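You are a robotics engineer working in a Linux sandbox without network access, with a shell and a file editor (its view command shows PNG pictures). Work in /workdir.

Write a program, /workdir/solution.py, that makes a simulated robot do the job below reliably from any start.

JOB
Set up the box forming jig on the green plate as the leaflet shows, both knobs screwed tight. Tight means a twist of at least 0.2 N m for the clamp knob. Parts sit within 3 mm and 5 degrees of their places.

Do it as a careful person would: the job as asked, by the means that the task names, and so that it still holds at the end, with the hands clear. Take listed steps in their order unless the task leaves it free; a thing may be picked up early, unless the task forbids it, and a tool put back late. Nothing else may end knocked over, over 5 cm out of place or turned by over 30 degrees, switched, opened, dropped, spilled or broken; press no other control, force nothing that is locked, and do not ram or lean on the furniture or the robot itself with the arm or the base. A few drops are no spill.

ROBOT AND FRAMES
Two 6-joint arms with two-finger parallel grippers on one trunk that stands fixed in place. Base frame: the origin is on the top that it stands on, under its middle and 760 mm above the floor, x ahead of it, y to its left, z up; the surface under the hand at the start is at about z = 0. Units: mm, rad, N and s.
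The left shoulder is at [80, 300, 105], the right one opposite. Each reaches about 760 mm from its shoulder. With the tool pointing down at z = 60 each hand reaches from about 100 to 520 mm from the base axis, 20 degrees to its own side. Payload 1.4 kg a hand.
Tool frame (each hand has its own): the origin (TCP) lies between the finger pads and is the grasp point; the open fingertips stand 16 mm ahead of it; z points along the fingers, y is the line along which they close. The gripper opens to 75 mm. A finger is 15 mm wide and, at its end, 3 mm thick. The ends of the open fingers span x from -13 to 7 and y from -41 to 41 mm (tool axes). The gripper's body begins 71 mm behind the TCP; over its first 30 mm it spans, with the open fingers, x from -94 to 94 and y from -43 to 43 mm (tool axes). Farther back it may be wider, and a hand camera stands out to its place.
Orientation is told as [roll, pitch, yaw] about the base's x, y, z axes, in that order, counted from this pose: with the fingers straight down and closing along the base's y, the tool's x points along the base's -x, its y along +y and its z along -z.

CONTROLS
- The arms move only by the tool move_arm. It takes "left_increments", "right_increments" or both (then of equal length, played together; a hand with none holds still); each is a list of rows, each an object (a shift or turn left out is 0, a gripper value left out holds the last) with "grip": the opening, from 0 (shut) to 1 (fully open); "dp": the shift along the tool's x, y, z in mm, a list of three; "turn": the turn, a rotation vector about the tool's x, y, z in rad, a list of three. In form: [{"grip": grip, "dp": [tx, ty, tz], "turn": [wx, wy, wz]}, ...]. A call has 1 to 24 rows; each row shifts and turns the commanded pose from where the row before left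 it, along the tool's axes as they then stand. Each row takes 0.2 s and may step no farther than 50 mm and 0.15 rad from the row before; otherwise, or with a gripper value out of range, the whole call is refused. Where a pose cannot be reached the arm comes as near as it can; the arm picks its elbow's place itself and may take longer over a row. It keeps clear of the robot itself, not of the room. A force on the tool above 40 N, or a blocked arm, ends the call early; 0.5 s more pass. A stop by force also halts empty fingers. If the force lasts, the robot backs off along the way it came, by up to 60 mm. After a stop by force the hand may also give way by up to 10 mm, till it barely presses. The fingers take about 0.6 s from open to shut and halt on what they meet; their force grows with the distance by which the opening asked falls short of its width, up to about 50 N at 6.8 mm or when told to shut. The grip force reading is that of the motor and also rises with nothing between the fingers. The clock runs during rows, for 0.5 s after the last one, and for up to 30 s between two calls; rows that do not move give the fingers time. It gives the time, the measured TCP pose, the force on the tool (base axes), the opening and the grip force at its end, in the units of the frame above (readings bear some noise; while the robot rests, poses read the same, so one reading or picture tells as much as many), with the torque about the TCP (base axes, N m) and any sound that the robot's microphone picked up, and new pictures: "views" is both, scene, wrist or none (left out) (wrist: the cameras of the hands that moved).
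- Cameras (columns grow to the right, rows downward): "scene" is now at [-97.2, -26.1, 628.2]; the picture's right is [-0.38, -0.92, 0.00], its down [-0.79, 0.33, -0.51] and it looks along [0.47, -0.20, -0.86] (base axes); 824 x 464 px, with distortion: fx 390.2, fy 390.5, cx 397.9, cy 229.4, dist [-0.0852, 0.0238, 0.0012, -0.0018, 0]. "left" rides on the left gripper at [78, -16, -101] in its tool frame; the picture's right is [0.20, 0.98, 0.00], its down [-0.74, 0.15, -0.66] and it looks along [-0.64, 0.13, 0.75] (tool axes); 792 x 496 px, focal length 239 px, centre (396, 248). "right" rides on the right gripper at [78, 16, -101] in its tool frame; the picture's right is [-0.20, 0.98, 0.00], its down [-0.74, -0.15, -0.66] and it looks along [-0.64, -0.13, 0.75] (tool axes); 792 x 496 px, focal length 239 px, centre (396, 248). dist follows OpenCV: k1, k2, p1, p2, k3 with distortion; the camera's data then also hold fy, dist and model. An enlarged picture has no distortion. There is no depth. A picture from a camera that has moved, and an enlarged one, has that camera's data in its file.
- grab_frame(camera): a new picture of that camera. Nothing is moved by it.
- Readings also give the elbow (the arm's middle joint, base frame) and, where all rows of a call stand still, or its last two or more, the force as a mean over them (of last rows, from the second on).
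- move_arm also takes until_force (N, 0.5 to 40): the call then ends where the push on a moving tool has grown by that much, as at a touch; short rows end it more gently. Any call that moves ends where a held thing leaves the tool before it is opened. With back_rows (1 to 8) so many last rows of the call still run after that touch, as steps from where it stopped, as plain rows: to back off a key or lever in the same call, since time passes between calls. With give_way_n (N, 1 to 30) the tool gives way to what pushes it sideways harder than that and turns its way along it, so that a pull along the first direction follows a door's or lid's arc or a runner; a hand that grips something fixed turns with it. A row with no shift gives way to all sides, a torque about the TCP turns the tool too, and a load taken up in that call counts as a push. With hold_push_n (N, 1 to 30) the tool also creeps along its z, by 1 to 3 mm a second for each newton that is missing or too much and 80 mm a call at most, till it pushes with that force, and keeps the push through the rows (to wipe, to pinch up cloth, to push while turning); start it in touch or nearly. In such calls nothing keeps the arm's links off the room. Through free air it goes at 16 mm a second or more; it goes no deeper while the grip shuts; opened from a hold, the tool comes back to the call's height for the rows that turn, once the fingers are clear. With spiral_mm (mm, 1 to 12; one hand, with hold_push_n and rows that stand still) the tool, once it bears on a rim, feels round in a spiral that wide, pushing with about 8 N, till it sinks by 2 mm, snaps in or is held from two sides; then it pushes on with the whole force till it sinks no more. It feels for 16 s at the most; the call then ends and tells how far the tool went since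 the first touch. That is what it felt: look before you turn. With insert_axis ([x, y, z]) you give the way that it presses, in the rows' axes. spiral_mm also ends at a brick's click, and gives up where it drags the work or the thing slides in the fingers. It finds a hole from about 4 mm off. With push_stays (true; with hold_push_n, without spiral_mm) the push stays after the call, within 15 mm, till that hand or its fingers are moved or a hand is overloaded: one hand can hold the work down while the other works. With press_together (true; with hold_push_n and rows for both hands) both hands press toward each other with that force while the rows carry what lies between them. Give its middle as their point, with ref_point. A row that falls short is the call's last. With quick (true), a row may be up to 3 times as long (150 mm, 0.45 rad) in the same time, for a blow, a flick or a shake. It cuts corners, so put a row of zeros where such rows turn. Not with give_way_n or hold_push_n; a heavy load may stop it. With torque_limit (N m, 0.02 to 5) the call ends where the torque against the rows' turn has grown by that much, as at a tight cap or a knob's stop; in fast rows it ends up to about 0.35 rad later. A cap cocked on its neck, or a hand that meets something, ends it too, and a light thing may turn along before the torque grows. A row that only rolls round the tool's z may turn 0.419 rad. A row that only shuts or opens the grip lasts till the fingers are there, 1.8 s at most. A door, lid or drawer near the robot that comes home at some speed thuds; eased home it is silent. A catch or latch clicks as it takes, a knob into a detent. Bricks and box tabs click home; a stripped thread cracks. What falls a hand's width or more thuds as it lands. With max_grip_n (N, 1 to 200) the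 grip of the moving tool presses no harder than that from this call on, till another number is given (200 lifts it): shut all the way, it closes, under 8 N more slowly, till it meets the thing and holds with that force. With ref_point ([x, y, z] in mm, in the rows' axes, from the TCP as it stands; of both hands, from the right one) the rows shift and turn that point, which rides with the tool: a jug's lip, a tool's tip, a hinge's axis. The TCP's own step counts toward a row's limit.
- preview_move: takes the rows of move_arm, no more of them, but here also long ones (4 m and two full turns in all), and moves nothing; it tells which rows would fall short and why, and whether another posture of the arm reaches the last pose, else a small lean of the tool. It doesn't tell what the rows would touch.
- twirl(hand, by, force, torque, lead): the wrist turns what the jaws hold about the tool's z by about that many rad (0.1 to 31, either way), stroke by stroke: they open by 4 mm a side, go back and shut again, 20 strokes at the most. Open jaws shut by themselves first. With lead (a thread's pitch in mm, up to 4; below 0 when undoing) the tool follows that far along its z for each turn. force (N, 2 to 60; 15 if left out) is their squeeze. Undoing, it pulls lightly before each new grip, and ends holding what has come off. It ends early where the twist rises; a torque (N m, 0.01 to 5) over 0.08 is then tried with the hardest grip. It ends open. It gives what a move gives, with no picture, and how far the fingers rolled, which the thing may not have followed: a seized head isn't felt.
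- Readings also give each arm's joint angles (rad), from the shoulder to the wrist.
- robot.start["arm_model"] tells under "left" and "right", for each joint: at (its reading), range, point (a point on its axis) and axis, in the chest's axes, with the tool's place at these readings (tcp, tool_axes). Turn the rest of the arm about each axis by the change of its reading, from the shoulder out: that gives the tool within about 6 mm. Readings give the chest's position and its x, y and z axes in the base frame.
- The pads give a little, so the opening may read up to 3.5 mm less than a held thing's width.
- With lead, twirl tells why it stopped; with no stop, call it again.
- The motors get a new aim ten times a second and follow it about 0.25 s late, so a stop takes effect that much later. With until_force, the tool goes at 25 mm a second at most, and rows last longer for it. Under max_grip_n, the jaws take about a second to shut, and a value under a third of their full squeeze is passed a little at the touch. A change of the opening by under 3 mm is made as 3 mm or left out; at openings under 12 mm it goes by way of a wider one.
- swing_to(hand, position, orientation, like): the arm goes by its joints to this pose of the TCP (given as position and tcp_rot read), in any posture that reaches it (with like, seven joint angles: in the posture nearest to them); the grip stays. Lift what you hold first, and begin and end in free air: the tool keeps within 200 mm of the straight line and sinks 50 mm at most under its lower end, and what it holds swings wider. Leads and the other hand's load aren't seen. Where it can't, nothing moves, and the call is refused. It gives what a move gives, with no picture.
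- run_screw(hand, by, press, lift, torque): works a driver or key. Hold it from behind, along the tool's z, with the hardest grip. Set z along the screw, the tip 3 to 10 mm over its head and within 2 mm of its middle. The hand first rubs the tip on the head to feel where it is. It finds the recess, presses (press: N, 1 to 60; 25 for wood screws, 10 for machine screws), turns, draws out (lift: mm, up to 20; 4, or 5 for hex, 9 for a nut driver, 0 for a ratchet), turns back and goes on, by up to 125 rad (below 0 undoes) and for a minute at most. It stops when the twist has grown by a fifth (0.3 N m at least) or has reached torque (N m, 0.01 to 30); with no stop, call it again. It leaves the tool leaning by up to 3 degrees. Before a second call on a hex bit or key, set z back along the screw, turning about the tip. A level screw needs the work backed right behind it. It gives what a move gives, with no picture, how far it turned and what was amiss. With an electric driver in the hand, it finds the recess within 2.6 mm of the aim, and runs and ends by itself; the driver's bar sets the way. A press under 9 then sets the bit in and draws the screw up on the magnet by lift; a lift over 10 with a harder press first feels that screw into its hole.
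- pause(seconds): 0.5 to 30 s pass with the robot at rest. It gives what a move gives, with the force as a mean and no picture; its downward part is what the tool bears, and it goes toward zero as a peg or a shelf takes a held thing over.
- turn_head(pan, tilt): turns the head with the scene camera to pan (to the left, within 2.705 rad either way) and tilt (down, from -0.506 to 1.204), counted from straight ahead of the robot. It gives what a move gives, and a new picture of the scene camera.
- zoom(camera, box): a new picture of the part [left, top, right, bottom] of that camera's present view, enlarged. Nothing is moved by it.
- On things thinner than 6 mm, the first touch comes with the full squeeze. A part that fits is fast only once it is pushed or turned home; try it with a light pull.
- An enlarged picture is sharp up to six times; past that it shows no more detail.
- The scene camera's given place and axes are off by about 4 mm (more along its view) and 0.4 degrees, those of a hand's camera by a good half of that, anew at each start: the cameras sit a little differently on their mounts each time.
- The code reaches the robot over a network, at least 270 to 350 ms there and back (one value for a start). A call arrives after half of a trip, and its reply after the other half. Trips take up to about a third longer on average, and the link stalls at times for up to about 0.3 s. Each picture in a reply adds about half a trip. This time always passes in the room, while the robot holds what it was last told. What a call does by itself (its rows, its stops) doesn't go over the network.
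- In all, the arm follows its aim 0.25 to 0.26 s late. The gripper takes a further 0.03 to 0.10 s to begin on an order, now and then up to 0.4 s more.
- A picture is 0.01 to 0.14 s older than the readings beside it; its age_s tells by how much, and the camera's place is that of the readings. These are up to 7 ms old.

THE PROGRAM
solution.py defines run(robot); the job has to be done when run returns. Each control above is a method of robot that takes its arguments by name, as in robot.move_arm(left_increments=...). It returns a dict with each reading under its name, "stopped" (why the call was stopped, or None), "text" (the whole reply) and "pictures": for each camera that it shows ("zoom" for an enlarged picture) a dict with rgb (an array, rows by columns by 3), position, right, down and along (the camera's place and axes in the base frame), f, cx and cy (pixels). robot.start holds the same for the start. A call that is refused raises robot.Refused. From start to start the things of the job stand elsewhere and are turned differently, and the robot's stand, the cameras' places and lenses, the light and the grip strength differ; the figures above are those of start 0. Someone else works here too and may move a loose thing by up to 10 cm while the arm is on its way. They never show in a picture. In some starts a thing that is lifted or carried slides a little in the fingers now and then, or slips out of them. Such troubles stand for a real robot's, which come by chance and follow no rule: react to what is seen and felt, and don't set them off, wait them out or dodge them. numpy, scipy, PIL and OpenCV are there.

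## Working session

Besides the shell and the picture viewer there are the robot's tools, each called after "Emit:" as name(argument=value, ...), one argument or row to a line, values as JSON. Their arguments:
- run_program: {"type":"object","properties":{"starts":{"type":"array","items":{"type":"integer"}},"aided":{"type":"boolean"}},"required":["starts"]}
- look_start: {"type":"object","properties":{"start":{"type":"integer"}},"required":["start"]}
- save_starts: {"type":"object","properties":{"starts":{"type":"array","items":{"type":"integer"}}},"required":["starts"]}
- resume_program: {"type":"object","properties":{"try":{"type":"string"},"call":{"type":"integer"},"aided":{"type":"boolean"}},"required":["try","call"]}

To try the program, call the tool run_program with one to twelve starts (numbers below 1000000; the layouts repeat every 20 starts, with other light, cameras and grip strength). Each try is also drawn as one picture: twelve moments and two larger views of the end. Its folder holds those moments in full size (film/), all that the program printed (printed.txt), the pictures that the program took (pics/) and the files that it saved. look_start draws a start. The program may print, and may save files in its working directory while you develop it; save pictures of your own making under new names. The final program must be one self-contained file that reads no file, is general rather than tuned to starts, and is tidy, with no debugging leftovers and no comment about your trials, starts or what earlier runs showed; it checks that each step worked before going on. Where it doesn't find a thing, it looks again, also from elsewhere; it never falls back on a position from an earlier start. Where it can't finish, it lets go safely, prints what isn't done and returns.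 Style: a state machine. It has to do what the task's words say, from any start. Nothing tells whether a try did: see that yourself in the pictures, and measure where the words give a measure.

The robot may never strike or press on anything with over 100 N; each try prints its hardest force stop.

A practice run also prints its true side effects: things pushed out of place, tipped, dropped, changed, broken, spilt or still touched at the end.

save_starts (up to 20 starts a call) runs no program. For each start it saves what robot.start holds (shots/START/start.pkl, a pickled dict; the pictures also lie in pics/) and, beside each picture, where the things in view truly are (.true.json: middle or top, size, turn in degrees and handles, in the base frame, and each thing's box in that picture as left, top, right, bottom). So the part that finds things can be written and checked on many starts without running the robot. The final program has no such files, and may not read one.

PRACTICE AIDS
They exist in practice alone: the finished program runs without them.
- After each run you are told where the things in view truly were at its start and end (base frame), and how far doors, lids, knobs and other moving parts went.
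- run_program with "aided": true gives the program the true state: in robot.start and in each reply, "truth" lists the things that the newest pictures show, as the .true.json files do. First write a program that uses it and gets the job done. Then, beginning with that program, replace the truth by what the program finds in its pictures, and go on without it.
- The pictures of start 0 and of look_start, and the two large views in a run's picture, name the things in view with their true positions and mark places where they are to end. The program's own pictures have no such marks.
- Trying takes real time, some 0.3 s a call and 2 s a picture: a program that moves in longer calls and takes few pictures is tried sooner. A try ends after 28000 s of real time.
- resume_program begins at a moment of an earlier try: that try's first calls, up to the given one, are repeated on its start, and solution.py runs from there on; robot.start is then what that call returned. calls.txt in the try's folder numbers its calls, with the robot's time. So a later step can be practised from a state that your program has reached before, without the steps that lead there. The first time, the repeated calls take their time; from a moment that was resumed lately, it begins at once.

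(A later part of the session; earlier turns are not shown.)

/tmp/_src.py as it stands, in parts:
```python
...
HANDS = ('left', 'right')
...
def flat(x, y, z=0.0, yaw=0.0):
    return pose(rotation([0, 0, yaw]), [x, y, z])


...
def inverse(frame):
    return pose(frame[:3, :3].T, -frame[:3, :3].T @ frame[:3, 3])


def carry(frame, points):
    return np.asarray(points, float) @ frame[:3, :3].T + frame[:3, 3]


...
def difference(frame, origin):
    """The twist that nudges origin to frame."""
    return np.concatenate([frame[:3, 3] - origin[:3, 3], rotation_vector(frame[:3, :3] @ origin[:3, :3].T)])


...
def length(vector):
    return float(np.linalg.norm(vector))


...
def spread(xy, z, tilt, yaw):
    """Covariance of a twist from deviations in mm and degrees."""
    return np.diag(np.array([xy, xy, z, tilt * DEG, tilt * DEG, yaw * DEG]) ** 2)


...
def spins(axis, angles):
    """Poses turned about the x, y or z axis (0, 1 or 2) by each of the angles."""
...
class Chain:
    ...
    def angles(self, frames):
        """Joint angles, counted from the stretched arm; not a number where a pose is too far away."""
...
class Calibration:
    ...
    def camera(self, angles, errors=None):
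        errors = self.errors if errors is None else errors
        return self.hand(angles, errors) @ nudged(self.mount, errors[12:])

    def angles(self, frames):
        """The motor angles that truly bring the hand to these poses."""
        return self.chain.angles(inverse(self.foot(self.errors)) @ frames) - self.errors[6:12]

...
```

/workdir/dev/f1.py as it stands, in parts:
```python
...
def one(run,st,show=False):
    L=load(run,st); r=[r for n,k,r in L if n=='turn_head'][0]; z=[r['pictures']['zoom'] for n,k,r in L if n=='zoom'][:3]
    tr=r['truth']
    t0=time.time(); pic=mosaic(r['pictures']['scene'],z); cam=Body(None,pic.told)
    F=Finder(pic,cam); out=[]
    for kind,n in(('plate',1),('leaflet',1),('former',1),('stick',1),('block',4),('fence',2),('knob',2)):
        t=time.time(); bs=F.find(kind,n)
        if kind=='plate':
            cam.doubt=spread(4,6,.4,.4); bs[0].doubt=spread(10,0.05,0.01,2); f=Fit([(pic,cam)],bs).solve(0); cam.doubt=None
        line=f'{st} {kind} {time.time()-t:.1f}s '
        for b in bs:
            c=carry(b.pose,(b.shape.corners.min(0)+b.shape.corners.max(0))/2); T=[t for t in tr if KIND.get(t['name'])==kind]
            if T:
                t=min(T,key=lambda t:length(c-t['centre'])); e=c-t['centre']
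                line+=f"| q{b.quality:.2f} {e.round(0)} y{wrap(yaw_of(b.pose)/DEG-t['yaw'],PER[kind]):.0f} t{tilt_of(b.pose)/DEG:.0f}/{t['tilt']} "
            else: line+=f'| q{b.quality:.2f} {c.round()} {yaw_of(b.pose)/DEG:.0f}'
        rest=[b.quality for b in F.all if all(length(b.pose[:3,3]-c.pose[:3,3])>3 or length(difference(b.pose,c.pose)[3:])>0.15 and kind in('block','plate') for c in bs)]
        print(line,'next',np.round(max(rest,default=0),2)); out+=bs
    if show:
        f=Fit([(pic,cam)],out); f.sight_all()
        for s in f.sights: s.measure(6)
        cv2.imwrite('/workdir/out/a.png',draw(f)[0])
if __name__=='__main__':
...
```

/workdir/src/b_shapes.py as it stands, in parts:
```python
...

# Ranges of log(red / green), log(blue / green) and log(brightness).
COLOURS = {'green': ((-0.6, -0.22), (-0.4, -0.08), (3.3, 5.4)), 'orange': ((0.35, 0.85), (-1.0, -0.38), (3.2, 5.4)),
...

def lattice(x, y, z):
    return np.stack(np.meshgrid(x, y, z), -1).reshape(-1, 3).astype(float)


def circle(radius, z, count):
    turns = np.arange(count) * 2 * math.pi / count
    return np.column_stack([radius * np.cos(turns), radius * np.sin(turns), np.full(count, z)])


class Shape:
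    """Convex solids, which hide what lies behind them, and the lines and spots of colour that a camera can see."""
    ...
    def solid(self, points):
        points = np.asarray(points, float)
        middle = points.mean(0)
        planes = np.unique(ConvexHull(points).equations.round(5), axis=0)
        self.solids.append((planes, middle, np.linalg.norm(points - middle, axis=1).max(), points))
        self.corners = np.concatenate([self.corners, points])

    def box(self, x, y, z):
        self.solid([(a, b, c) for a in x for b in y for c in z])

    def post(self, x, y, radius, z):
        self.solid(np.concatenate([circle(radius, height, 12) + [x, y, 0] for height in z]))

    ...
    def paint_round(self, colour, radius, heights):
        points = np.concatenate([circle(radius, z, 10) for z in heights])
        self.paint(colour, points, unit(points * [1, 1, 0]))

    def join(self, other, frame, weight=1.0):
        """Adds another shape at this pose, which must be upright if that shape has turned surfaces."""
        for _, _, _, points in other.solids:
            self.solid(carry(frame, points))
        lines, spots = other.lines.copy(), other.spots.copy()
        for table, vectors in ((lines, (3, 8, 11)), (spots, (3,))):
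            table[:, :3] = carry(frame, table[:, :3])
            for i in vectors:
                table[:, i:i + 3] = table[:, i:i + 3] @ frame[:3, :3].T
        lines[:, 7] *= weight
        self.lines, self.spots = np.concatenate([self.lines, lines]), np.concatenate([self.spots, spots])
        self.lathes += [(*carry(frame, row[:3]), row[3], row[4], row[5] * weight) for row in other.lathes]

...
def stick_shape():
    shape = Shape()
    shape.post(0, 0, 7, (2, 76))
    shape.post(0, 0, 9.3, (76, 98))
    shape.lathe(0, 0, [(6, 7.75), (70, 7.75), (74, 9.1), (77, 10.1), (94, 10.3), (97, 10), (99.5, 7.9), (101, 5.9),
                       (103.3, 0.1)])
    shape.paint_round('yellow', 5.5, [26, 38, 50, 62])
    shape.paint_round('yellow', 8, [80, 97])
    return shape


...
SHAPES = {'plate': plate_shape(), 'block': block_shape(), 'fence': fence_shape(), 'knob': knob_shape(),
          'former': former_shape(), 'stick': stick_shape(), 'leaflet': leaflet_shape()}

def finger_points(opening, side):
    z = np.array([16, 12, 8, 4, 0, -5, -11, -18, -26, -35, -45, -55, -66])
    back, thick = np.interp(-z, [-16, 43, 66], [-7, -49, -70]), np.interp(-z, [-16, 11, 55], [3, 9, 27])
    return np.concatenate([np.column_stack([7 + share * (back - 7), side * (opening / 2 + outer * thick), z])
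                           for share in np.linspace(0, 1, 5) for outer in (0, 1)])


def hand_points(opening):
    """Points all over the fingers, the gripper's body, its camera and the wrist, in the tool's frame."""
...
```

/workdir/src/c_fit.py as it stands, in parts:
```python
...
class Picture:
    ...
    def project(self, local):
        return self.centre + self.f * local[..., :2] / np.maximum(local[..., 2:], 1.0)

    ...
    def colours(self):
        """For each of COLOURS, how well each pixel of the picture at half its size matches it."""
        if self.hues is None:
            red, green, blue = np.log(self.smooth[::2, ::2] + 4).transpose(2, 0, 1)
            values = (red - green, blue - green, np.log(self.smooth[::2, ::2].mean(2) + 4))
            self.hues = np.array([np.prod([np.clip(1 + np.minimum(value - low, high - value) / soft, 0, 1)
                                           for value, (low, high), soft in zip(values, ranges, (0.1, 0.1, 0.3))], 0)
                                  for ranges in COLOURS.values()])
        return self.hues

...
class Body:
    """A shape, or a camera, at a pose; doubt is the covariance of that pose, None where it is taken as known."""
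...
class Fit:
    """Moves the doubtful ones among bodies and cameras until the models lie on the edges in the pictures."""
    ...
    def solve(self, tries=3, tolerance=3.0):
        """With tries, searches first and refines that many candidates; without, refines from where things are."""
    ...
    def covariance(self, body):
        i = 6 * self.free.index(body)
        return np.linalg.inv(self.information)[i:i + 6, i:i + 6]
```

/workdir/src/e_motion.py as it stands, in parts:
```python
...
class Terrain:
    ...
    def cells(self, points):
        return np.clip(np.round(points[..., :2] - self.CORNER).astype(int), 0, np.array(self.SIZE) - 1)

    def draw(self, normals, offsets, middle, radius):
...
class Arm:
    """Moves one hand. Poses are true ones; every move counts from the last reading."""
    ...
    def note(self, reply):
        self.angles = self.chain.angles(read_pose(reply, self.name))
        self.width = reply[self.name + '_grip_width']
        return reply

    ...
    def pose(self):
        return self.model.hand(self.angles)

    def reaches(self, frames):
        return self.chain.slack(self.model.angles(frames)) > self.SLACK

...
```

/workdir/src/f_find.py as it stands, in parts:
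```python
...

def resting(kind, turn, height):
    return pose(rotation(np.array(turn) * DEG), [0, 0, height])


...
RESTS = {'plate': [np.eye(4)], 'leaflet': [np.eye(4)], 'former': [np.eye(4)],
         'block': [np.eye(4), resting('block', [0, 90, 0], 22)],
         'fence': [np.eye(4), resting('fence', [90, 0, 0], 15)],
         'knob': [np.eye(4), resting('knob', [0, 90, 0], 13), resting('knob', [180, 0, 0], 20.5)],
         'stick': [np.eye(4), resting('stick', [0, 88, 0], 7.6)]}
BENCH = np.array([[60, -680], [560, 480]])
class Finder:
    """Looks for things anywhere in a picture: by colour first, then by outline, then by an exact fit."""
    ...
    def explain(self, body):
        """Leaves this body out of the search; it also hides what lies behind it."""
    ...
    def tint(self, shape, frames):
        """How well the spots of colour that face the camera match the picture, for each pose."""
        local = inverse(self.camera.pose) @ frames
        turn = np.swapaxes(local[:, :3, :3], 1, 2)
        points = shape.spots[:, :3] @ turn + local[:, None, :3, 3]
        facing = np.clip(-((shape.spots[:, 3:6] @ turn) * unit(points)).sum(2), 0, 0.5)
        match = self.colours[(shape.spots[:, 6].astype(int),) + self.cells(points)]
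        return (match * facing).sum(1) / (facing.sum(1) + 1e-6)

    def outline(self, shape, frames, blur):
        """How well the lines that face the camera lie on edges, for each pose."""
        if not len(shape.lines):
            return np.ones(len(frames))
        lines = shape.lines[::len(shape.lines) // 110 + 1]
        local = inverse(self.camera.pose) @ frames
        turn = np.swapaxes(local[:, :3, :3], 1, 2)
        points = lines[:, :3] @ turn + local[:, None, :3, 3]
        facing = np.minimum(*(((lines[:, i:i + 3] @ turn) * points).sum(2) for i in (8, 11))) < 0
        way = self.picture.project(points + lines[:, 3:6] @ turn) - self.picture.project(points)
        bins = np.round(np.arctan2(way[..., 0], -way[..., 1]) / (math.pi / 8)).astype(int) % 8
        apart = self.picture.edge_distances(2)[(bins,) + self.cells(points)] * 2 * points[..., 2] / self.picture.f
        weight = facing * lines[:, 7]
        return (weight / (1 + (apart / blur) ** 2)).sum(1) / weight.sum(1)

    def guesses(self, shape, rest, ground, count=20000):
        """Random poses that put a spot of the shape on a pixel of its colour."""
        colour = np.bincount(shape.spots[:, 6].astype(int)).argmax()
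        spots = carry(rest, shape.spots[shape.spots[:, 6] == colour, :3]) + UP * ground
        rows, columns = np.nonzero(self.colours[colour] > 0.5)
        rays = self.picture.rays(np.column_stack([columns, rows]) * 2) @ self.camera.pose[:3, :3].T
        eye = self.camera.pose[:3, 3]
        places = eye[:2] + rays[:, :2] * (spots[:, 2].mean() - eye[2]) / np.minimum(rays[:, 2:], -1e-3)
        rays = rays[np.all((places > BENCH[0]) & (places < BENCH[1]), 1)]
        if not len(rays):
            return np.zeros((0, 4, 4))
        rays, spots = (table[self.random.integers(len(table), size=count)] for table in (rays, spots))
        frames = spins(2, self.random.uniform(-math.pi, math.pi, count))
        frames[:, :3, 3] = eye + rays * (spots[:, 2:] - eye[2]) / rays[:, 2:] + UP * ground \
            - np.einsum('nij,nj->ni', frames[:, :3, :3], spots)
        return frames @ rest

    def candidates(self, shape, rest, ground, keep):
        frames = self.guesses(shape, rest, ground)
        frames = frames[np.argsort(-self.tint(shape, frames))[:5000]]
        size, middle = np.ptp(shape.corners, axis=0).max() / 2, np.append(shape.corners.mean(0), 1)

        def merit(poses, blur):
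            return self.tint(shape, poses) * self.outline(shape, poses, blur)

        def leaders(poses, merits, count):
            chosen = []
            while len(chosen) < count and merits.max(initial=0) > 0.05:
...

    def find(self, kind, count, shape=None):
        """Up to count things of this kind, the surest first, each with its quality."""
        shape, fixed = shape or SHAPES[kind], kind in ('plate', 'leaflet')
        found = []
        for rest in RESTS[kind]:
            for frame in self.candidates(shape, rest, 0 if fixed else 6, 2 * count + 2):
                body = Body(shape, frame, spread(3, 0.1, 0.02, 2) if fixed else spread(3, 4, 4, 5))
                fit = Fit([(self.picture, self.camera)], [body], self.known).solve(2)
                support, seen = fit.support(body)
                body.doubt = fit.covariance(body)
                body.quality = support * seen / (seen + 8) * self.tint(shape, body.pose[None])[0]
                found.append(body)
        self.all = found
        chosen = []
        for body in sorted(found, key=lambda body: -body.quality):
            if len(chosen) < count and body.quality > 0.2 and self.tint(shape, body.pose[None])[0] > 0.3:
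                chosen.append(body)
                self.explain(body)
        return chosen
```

View /workdir/out/a.png

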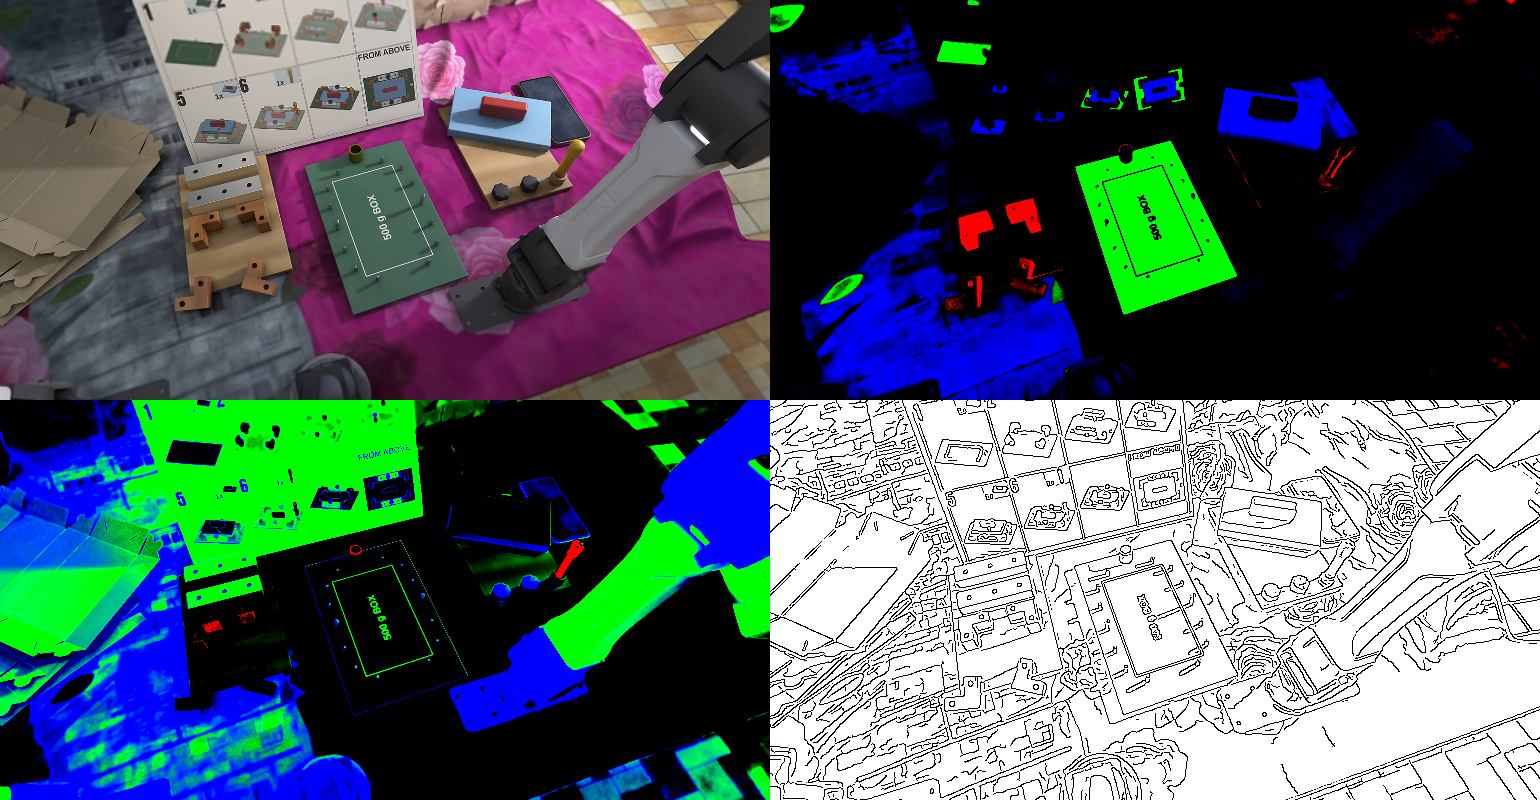

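```bash
cd /workdir; python - <<'EOF'
import re
p='/workdir/src/b_shapes.py'; s=open(p).read()
a=s.index('# Ranges of log(red'); b=s.index('def lattice')
s=s[:a]+'''# Ranges of hue (degrees), saturation and the logarithm of brightness.
COLOURS = {'green': ((115, 170), (0.18, 0.6), (3.3, 5.4)), 'orange': ((12, 28), (0.38, 0.9), (3.2, 5.6)),
           'bright': ((-180, 540), (0, 0.15), (4.7, 5.6)), 'dark': ((-180, 540), (0, 0.18), (0, 4.5)),
           'blue': ((190, 222), (0.17, 0.55), (4.7, 5.6)), 'red': ((-9, 9), (0.45, 1), (3.7, 5.6)),
           'yellow': ((35, 56), (0.6, 1), (3.5, 5.6)), 'hole': ((-180, 540), (0, 1), (0, 4.2))}


'''+s[b:]
s=s.replace("shape.paint_round('yellow', 5.5, [26, 38, 50, 62])","shape.paint_round('yellow', 5.5, [10, 28, 40, 52, 64])")
open(p,'w').write(s)
p='/workdir/src/c_fit.py'; s=open(p).read()
a=s.index('            red, green, blue = np.log'); b=s.index('        return self.hues')
s=s[:a]+'''            hue, saturation, value = cv2.split(cv2.cvtColor(self.smooth[::2, ::2] + 3, cv2.COLOR_RGB2HSV))
            values = (np.where(hue > 340, hue - 360, hue), saturation, np.log(value))
            self.hues = np.array([np.prod([np.clip(1 + np.minimum(value - low, high - value) / soft, 0, 1)
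                                           for value, (low, high), soft in zip(values, ranges, (7, 0.12, 0.3))], 0)
                                  for ranges in COLOURS.values()])
'''+s[b:]
open(p,'w').write(s)
p='/workdir/src/e_motion.py'; s=open(p).read()
s=s.replace('''    def reaches(self''','''    def body(self):
        """The arm as it stands, roughly."""
        shape, chain = Shape(), self.chain
        elbow = chain.shoulder + chain.upper * np.exp(-1j * self.angles[1])
        end = elbow + chain.fore * np.exp(-1j * self.angles[1:3].sum())
        joints = [carry(flat(*chain.foot, -self.angles[0]), [p.real, 0, p.imag]) for p in (chain.shoulder, elbow, end)]
        for a, b in zip(joints, joints[1:]):
            shape.solid(np.concatenate([joint + circle(40, z, 8) for joint in (a, b) for z in (-25, 25)]))
        shape.solid(carry(self.pose, hand_points(self.width)))
        return Body(shape, np.eye(4))

    def reaches(self''')
open(p,'w').write(s)
p='/workdir/src/b_shapes.py'; s=open(p).read()
s=s.replace('''def finger_points''','''def stand_shape(feet):
    """The head's pole and the feet of the arms."""
    shape = Shape()
    shape.post(0, 0, 55, (0, 25))
    shape.post(0, 0, 30, (0, 400))
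    for x, y, _ in feet:
        shape.box((x - 38, x + 38), (y - 102, y + 102), (0, 12))
        shape.post(x, y, 46, (0, 130))
    return shape


def finger_points''')
open(p,'w').write(s)
p='/workdir/src/f_find.py'; s=open(p).read()
s=s.replace('''    def outline(self''','''    def halo(self, shape, frames):
        """How much of the shape's main colour lies just outside it, for each pose."""
        local = inverse(self.camera.pose) @ frames
        points = shape.corners @ np.swapaxes(local[:, :3, :3], 1, 2) + local[:, None, :3, 3]
        ways = circle(1, 0, 14)
        outermost = (self.picture.project(points) @ ways[:, :2].T).argmax(1)
        around = np.take_along_axis(points, outermost[..., None], 1) + 6 * ways
        return self.colours[(shape.colour(),) + self.cells(around)].mean(1)

    def looks(self, shape, frames):
        return self.tint(shape, frames) * (1 - 0.7 * self.halo(shape, frames))

    def outline(self''')
s=s.replace('''        colour = np.bincount(shape.spots[:, 6].astype(int)).argmax()
''','''        colour = shape.colour()
''')
s=s.replace("np.argsort(-self.tint(shape, frames))[:5000]","np.argsort(-self.looks(shape, frames))[:5000]")
s=s.replace("return self.tint(shape, poses) * self.outline","return self.looks(shape, poses) * self.outline")
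s=s.replace("body.quality = support * seen / (seen + 8) * self.tint(shape, body.pose[None])[0]","body.quality = support * seen / (seen + 8) * self.looks(shape, body.pose[None])[0] \\\n                    * (1 if rest is RESTS[kind][0] else 0.85)")
s=s.replace("spread(3, 4, 4, 5))","spread(3, 4, 6, 5))")
open(p,'w').write(s)
p='/workdir/src/b_shapes.py'; s=open(p).read()
s=s.replace('''    def join(self''','''    def colour(self):
        return np.bincount(self.spots[:, 6].astype(int)).argmax()

    def join(self''')
open(p,'w').write(s)
p='/workdir/dev/f1.py'; s=open(p).read()
s=s.replace("F=Finder(pic,cam); out=[]\n","""F=Finder(pic,cam); out=[]
    class R: start=L[0][2]
    arms=[Arm(R,h) for h in HANDS]
    for a in arms: a.note(r); F.explain(a.body())
    F.explain(Body(stand_shape([a.chain.foot for a in arms]),np.eye(4)))
""").replace("cv2.imwrite('/workdir/out/a.png',draw(f)[0])","im=draw(f)[0]; im[cv2.resize(F.colours[-1]-pic.colours()[-1],im.shape[1::-1])<-0.5]=(255,0,0); cv2.imwrite('/workdir/out/a.png',cv2.resize(im,None,fx=.75,fy=.75,interpolation=cv2.INTER_AREA))")
open(p,'w').write(s)
EOF
cd dev; time python f1.py | grep -v 'plate\|leaflet\|former'
```

```text
23 stick 0.9s | q0.64 [  7. -10.  -8.] y0 t8/0  next 0.63
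23 block 1.5s | q0.72 [ 3. -3. -3.] y-0 t0/0 | q0.68 [ 1. -3. -1.] y0 t14/15 | q0.68 [ 1. -3. -1.] y0 t1/0 | q0.61 [ 1. -3. -0.] y-0 t2/0  next 0.32
23 fence 1.0s | q0.68 [ 3. -3. -2.] y0 t2/0 | q0.47 [ 3. -3. -2.] y0 t2/0  next 0.36
23 knob 1.5s | q0.54 [ 2. -5. -3.] y-0 t1/0 | q0.52 [ 3. -5. -4.] y-0 t2/0  next 0.43
28 stick 0.8s | q0.48 [ 2. -3. -5.] y0 t3/0  next 0.39
28 block 1.3s | q0.66 [-2.  3. -1.] y-1 t1/0 | q0.59 [ 0.  3. -4.] y0 t1/0 | q0.53 [-1.  3. -2.] y2 t2/0  next 0.59
28 fence 1.1s | q0.69 [-1.  3. -1.] y0 t2/0 | q0.47 [-0.  3. -2.] y0 t2/0  next 0.53
28 knob 1.4s | q0.53 [ 0.  1. -3.] y-0 t1/0 | q0.42 [-0.  1. -2.] y-0 t3/0  next 0.39
24 stick 0.8s | q0.56 [ 7. -3. -5.] y-0 t3/0  next 0.33
24 block 1.4s | q0.71 [ 3.  2. -2.] y-0 t0/0 | q0.71 [1. 0. 2.] y0 t12/12 | q0.70 [ 2.  2. -1.] y-0 t2/0 | q0.65 [1. 1. 1.] y-0 t2/0  next 0.31
24 fence 1.1s | q0.65 [ 4.  2. -2.] y1 t2/0 | q0.52 [ 4.  3. -3.] y1 t2/0  next 0.34
24 knob 1.5s | q0.56 [ 5.  1. -3.] y0 t2/0 | q0.50 [ 5. -0. -3.] y-0 t2/0  next 0.41
30 stick 0.8s | q0.51 [ 2. -4. -5.] y-0 t2/0  next 0.36
30 block 1.4s | q0.75 [ 2.  2. -4.] y-0 t0/0 | q0.63 [ 1.  2. -3.] y-0 t0/0 | q0.57 [ 1.  2. -2.] y-0 t0/0  next 0.34
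30 fence 1.1s | q0.69 [ 0.  1. -0.] y1 t3/0 | q0.46 [-0.  0.  0.] y1 t93/0  next 0.53
30 knob 1.6s | q0.45 [-1.  1. -2.] y0 t2/0 | q0.41 [-1. -0. -3.] y0 t2/0  next 0.38
33 stick 0.9s | q0.51 [ 4. -3. -5.] y-0 t2/0  next 0.37
33 block 1.4s | q0.63 [ 1.  2. -4.] y0 t0/0 | q0.61 [-1.  2. -2.] y-0 t1/0 | q0.59 [-5.  1.  1.] y2 t14/22  next 0.62
33 fence 1.0s | q0.70 [-1.  2. -2.] y1 t2/0 | q0.47 [-1.  2. -2.] y2 t2/0  next 0.53
33 knob 1.4s | q0.55 [ 2.  0. -2.] y-0 t1/0 | q0.28 [ 4. -0.  1.] y0 t84/0  next 0.41
20 stick 0.8s | q0.58 [ 9. -3. -6.] y-0 t4/0  next 0.31
20 block 1.4s | q0.70 [ 4.  2. -0.] y0 t1/0 | q0.67 [ 6.  2. -3.] y-0 t0/0 | q0.61 [ 5.  2. -2.] y0 t1/0 | q0.58 [ 5.  2. -0.] y0 t2/0  next 0.33
20 fence 1.1s | q0.69 [ 6.  2. -2.] y1 t2/0 | q0.46 [ 6.  2. -2.] y1 t2/0  next 0.5
20 knob 1.5s | q0.51 [ 6.  1. -3.] y0 t2/0 | q0.49 [ 6.  1. -4.] y0 t3/0  next 0.42
37 stick 0.9s | q0.52 [ 5. -1. -6.] y0 t4/0  next 0.28
37 block 1.4s | q0.61 [ 3.  4. -0.] y-0 t1/0 | q0.59 [ 5.  4. -3.] y-0 t0/0 | q0.53 [ 4.  4. -2.] y-0 t1/0 | q0.52 [3. 3. 0.] y-0 t2/0  next 0.35
37 fence 1.0s | q0.69 [ 5.  4. -2.] y0 t2/0 | q0.48 [ 5.  3. -2.] y0 t1/0  next 0.48
37 knob 1.3s | q0.48 [ 2.  3. -3.] y0 t1/0 | q0.23 [ -7. 462.   5.] y-0 t81/90  next 0.37
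real	1m2.924s
user	1m18.319s
sys	0m8.350s
```

View /workdir/out/a.png

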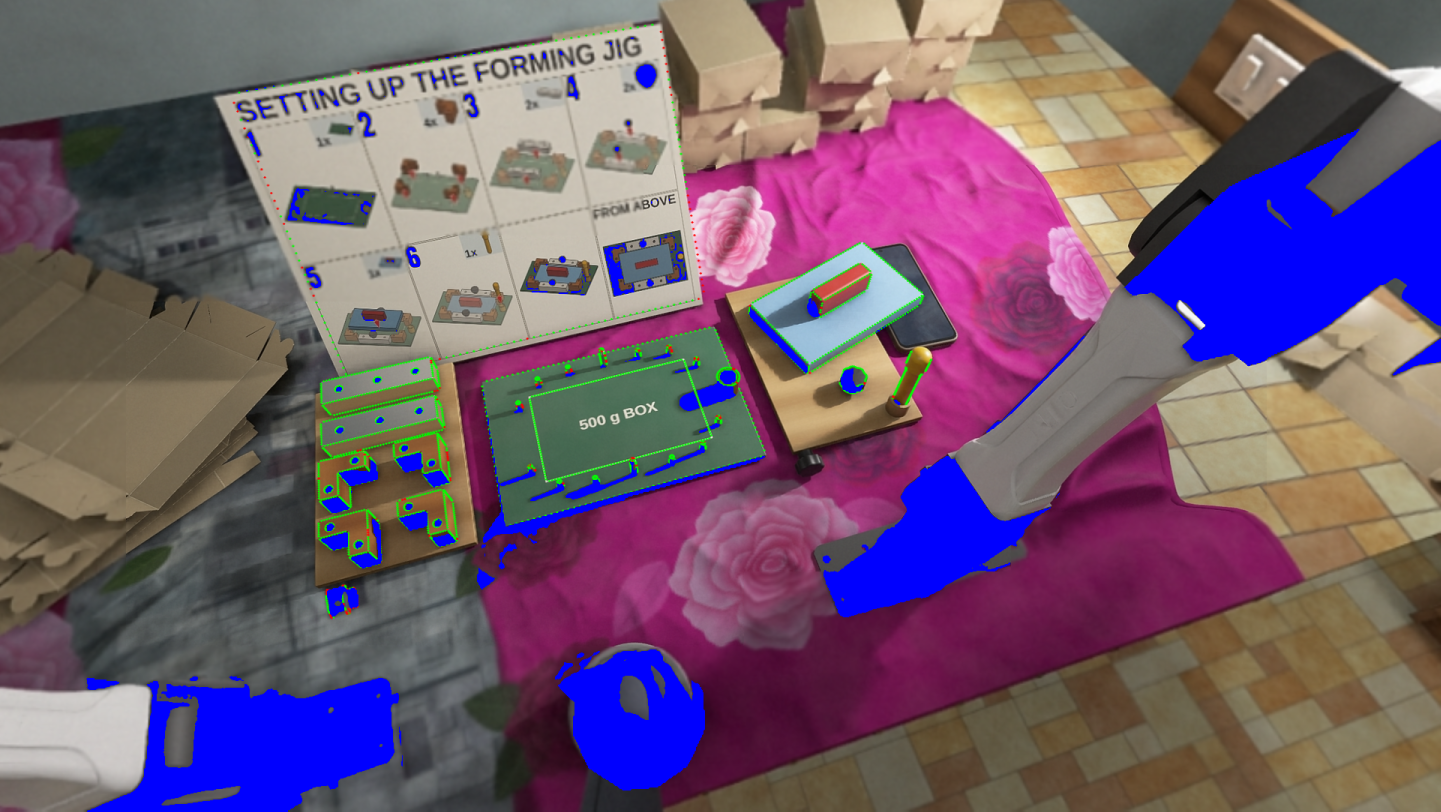

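```bash
cd /workdir; python - <<'EOF'
p='/workdir/src/c_fit.py'; s=open(p).read()
s=s.replace("self.smooth[::2, ::2] + 3,","self.smooth[::2, ::2] + 20,").replace("np.log(value))","np.log(value - 17))")
open(p,'w').write(s)
p='/workdir/src/b_shapes.py'; s=open(p).read()
a=s.index('COLOURS = '); b=s.index('def lattice')
s=s[:a]+'''COLOURS = {'green': ((115, 170), (0.15, 0.6), (3.3, 5.4)), 'orange': ((10, 28), (0.3, 0.9), (3.2, 5.6)),
           'bright': ((-180, 540), (0, 0.13), (4.7, 5.6)), 'dark': ((-180, 540), (0, 0.17), (0, 4.5)),
           'blue': ((190, 222), (0.15, 0.55), (4.7, 5.6)), 'red': ((-9, 9), (0.4, 1), (3.7, 5.6)),
           'yellow': ((35, 56), (0.5, 1), (3.5, 5.6)), 'hole': ((-180, 540), (0, 1), (0, 4.2))}


'''+s[b:]
open(p,'w').write(s)
p='/workdir/src/f_find.py'; s=open(p).read()
s=s.replace('''        match = self.colours[(shape''','''        facing *= 0.3 + np.maximum(frames[:, 2, :3] @ shape.spots[:, 3:6].T, 0)
        match = self.colours[(shape''')
a=s.index('    def candidates'); b=s.index('    def find(')
s=s[:a]+'''    def candidates(self, shape, rest, loose, keep):
        """The best few poses near this way of lying. A loose thing may lie on a board or hang over its edge."""
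        frames = self.guesses(shape, rest, 6 * loose)
        frames = frames[np.argsort(-self.looks(shape, frames))[:5000]]
        size, middle = np.ptp(shape.corners, axis=0).max() / 2, np.append(shape.corners.mean(0), 1)

        def merit(poses, blur):
            leaning = 1 - poses[:, 2, :3] @ rest[2, :3]
            return self.looks(shape, poses) * self.outline(shape, poses, blur) * (1 - 1.5 * leaning)

        def leaders(poses, merits, count):
            chosen = []
            while len(chosen) < count and merits.max(initial=0) > 0.05:
                chosen.append(merits.argmax())
                near = np.linalg.norm((poses - poses[chosen[-1]]) @ middle, axis=1) < 0.4 * size
                alike = (poses[:, :3, :3] * poses[chosen[-1], :3, :3]).sum((1, 2)) > 2.5
                merits = np.where(near & alike, 0, merits)
            return poses[chosen]

        step = 2 + size / 10
        best = leaders(frames, merit(frames, step), 50)
        if not len(best):
            return best
        for _ in range(9):
            turn = min(step / size, 0.3)
            jitter = self.random.standard_normal((len(best), 30, 5)) * [step, step, turn * loose, turn * loose, turn]
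            jitter *= np.linspace(0, 1.2, 30)[:, None]
            moves = spins(0, jitter[..., 2]) @ spins(1, jitter[..., 3]) @ spins(2, jitter[..., 4])
            centres = (best @ middle)[:, None, :3]
            moves[..., :3, 3] = centres + jitter[..., :3] * [1, 1, 0] - (moves[..., :3, :3] @ centres[..., None])[..., 0]
            frames, step = moves @ best[:, None], max(0.75 * step, 1.0)
            merits = merit(frames.reshape(-1, 4, 4), step + 1).reshape(len(best), -1)
            best = frames[np.arange(len(best)), merits.argmax(1)]
        return leaders(best, merits.max(1), keep)

    def find(self, kind, count, shape=None):
        """Up to count things of this kind, the surest first."""
        shape, loose = shape or SHAPES[kind], kind not in ('plate', 'leaflet')
        fits = []
        for rest in RESTS[kind]:
            for frame in self.candidates(shape, rest, loose, 3 * count + 2):
                body = Body(shape, frame, spread(3, 4, 5, 5) if loose else spread(3, 0.1, 0.02, 2))
                fit = Fit([(self.picture, self.camera)], [body], self.known).solve(2)
                support, seen = fit.support(body)
                body.doubt = fit.covariance(body)
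                fits.append((body, support * seen / (seen + 8) * (1 if rest is RESTS[kind][0] else 0.8)))
        chosen = []
        self.all = [b for b, _ in fits]
        for b, s in fits: b.quality = s * self.looks(shape, b.pose[None])[0]; b.sup = s; b.tint = self.tint(shape, b.pose[None])[0]
        while fits and len(chosen) < count:
            qualities = [support * self.looks(shape, body.pose[None])[0] for body, support in fits]
            if max(qualities) < 0.2:
                break
            chosen.append(fits.pop(int(np.argmax(qualities)))[0])
            self.explain(chosen[-1])
        return chosen
'''
s=s.replace("def resting(kind, turn, height)","def resting(turn, height)").replace("resting('block', ","resting(").replace("resting('fence', ","resting(").replace("resting('knob', ","resting(").replace("resting('stick', ","resting(")
open(p,'w').write(s)
p='/workdir/dev/f1.py'; s=open(p).read()
s=s.replace("if all(length(b.pose[:3,3]-c.pose[:3,3])>3 or length(difference(b.pose,c.pose)[3:])>0.15 and kind in('block','plate') for c in bs)","if all(length(b.pose[:3,3]-c.pose[:3,3])>25 for c in bs)")
open(p,'w').write(s)
EOF
cd dev; time python f1.py | grep -v 'plate\|leaflet\|former'
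```

```text
23 stick 0.9s | q0.63 [  7. -10.  -8.] y0 t8/0  next 0.41
23 block 1.8s | q0.71 [ 2. -3. -3.] y-0 t0/0 | q0.69 [ 1. -3. -2.] y0 t15/15 | q0.68 [ 1. -3. -1.] y0 t1/0 | q0.60 [ 1. -3. -0.] y-0 t2/0  next 0.26
23 fence 1.3s | q0.75 [ 3. -3. -2.] y1 t2/0 | q0.52 [ 4. -2. -4.] y1 t2/0  next 0.39
23 knob 1.8s | q0.70 [ 2. -5. -4.] y0 t2/0 | q0.69 [ 3. -5. -4.] y0 t3/0  next 0.21
28 stick 1.0s | q0.48 [ 3. -4. -5.] y-0 t8/0  next 0.23
28 block 1.7s | q0.66 [-2.  3. -0.] y-1 t1/0 | q0.59 [ 0.  3. -3.] y0 t1/0 | q0.59 [-1.  3. -2.] y2 t2/0  next 0.4
28 fence 1.3s | q0.76 [-1.  3. -1.] y0 t2/0 | q0.52 [-0.  3. -2.] y0 t2/0  next 0.34
28 knob 1.8s | q0.70 [-0.  1. -3.] y0 t1/0 | q0.61 [-0.  2. -2.] y-0 t3/0  next 0.29
24 stick 0.9s | q0.62 [ 8. -3. -6.] y0 t4/0  next 0.29
24 block 1.7s | q0.71 [1. 1. 1.] y0 t12/12 | q0.71 [ 3.  2. -2.] y-0 t0/0 | q0.71 [ 3.  2. -2.] y-0 t2/0 | q0.64 [1. 1. 1.] y-0 t2/0  next 0.33
24 fence 1.2s | q0.72 [ 4.  3. -3.] y1 t3/0 | q0.57 [ 5.  3. -3.] y1 t2/0  next 0.38
24 knob 1.8s | q0.70 [ 5.  0. -3.] y0 t1/0 | q0.69 [ 5.  1. -3.] y-0 t3/0  next 0.22
30 stick 0.9s | q0.56 [ 2. -5. -6.] y0 t5/0  next 0.27
30 block 2.0s | q0.75 [ 2.  2. -4.] y-0 t1/0 | q0.62 [ 1.  2. -2.] y-0 t0/0 | q0.57 [ 0.  2. -1.] y-0 t0/0  next 0.34
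30 fence 1.5s | q0.76 [ 1.  1. -1.] y1 t3/0 | q0.51 [-1.  1.  1.] y1 t2/0  next 0.39
30 knob 2.2s | q0.61 [-1.  1. -2.] y-0 t1/0 | q0.58 [-1. -1. -3.] y0 t2/0  next 0.22
33 stick 0.9s | q0.62 [ 5. -4. -5.] y-0 t5/0  next 0.43
33 block 1.9s | q0.73 [-3.  1.  0.] y0 t22/22 | q0.62 [ 0.  2. -3.] y0 t0/0 | q0.62 [-1.  2. -2.] y-0 t1/0  next 0.3
33 fence 1.4s | q0.77 [-1.  2. -1.] y1 t2/0 | q0.52 [-1.  2. -1.] y1 t1/0  next 0.33
33 knob 1.9s | q0.72 [ 2.  0. -2.] y0 t2/0 | q0.67 [ 2. -0. -2.] y-0 t1/0  next 0.29
20 stick 0.9s | q0.58 [ 9. -3. -6.] y-0 t4/0  next 0.27
20 block 1.8s | q0.70 [4. 1. 0.] y-0 t1/0 | q0.58 [ 5.  2. -2.] y-0 t2/0 | q0.68 [ 7.  2. -4.] y-0 t0/0 | q0.60 [4. 1. 0.] y0 t0/0  next 0.3
20 fence 1.3s | q0.76 [ 7.  3. -3.] y1 t3/0 | q0.56 [ 7.  2. -3.] y1 t2/0  next 0.33
20 knob 1.9s | q0.69 [ 6.  1. -3.] y0 t2/0 | q0.63 [ 6.  1. -3.] y-0 t3/0  next 0.19
37 stick 1.1s | q0.49 [ 6. -2. -6.] y-0 t7/0  next 0.27
37 block 2.1s | q0.61 [ 4.  4. -0.] y-0 t1/0 | q0.54 [3. 3. 0.] y0 t1/0 | q0.60 [ 6.  5. -5.] y-1 t1/0 | q0.53 [ 4.  4. -1.] y-0 t0/0  next 0.28
37 fence 1.5s | q0.76 [ 5.  4. -2.] y0 t2/0 | q0.53 [ 6.  4. -3.] y0 t2/0  next 0.41
37 knob 2.2s | q0.65 [ 2.  3. -3.] y-0 t1/0 | q0.27 [-3.  5. -0.] y-0 t17/90  next 0.25
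real	1m15.736s
user	1m45.287s
sys	0m9.790s
```

```bash
cd /workdir && ls -la . src dev out | head -120 && wc -l src/*.py
```

```text
.:
total 80
drwxr-xr-x  9 agent agent  4096 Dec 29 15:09 .
drwxr-xr-x 22 root  root   4096 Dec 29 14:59 ..
drwxr-xr-x  2 agent agent  4096 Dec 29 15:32 dev
drwxr-xr-x  2 agent agent  4096 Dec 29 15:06 out
drwxr-xr-x  2 agent agent  4096 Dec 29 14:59 pics
drwxr-xr-x 14 agent agent  4096 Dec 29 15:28 runs
drwxr-xr-x 22 agent agent  4096 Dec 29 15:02 shots
-rw-r--r--  1 agent agent 42265 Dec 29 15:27 solution.py
drwxr-xr-x  2 agent agent  4096 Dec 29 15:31 src
drwxr-xr-x  3 agent agent  4096 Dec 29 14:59 start0

dev:
total 272
drwxr-xr-x 2 agent agent   4096 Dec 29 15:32 .
drwxr-xr-x 9 agent agent   4096 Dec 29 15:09 ..
-rw-r--r-- 1 agent agent   1484 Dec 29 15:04 base.py
-rw-r--r-- 1 agent agent 161871 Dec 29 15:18 cams.pkl
-rw-r--r-- 1 agent agent   2053 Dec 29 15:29 col.py
-rw-r--r-- 1 agent agent   1617 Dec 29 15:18 e1.py
-rw-r--r-- 1 agent agent   2846 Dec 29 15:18 e2.py
-rw-r--r-- 1 agent agent    383 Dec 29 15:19 e3.py
-rw-r--r-- 1 agent agent    258 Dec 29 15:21 e4.py
-rw-r--r-- 1 agent agent   1231 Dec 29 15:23 e5.py
-rw-r--r-- 1 agent agent   3034 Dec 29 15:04 exp1.py
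-rw-r--r-- 1 agent agent   3208 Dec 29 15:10 exp2.py
-rw-r--r-- 1 agent agent   1628 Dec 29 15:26 exp3.py
-rw-r--r-- 1 agent agent   1356 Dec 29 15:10 explib.py
-rw-r--r-- 1 agent agent   2232 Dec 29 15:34 f1.py
-rw-r--r-- 1 agent agent    503 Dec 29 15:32 f2.py
-rw-r--r-- 1 agent agent   2274 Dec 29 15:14 geo.py
-rw-r--r-- 1 agent agent    502 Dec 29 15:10 logw.py
-rw-r--r-- 1 agent agent    607 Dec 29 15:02 mont.py
-rw-r--r-- 1 agent agent   3404 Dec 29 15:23 old_arm.py
-rw-r--r-- 1 agent agent    991 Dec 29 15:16 par5.pkl
-rw-r--r-- 1 agent agent   1118 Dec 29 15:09 t1.py
-rw-r--r-- 1 agent agent    395 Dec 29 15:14 t2.py
-rw-r--r-- 1 agent agent   1759 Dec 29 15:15 t3.py
-rw-r--r-- 1 agent agent    171 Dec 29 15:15 t4.py
-rw-r--r-- 1 agent agent   3408 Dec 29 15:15 t5.py
-rw-r--r-- 1 agent agent    763 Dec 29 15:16 t6.py
-rw-r--r-- 1 agent agent   1717 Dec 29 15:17 t7.py
-rw-r--r-- 1 agent agent   1822 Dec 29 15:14 util.py

out:
total 17516
drwxr-xr-x 2 agent agent    4096 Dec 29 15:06 .
drwxr-xr-x 9 agent agent    4096 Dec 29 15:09 ..
-rw-r--r-- 1 agent agent 1364430 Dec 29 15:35 a.png
-rw-r--r-- 1 agent agent 2758751 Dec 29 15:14 b.png
-rw-r--r-- 1 agent agent 2273232 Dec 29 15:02 leaf.png
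-rw-r--r-- 1 agent agent 3746985 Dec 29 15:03 s0.png
-rw-r--r-- 1 agent agent 3564769 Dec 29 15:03 s1.png
-rw-r--r-- 1 agent agent 4206981 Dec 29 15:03 s2.png

src:
total 72
drwxr-xr-x 2 agent agent  4096 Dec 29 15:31 .
drwxr-xr-x 9 agent agent  4096 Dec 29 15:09 ..
-rw-r--r-- 1 agent agent  2738 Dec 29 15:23 a_geom.py
-rw-r--r-- 1 agent agent 13161 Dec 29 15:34 b_shapes.py
-rw-r--r-- 1 agent agent 16606 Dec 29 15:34 c_fit.py
-rw-r--r-- 1 agent agent  5810 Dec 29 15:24 d_arm.py
-rw-r--r-- 1 agent agent  8168 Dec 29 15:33 e_motion.py
-rw-r--r-- 1 agent agent  8167 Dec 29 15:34 f_find.py
  103 src/a_geom.py
  269 src/b_shapes.py
  313 src/c_fit.py
  109 src/d_arm.py
  157 src/e_motion.py
  147 src/f_find.py
 1098 total
```

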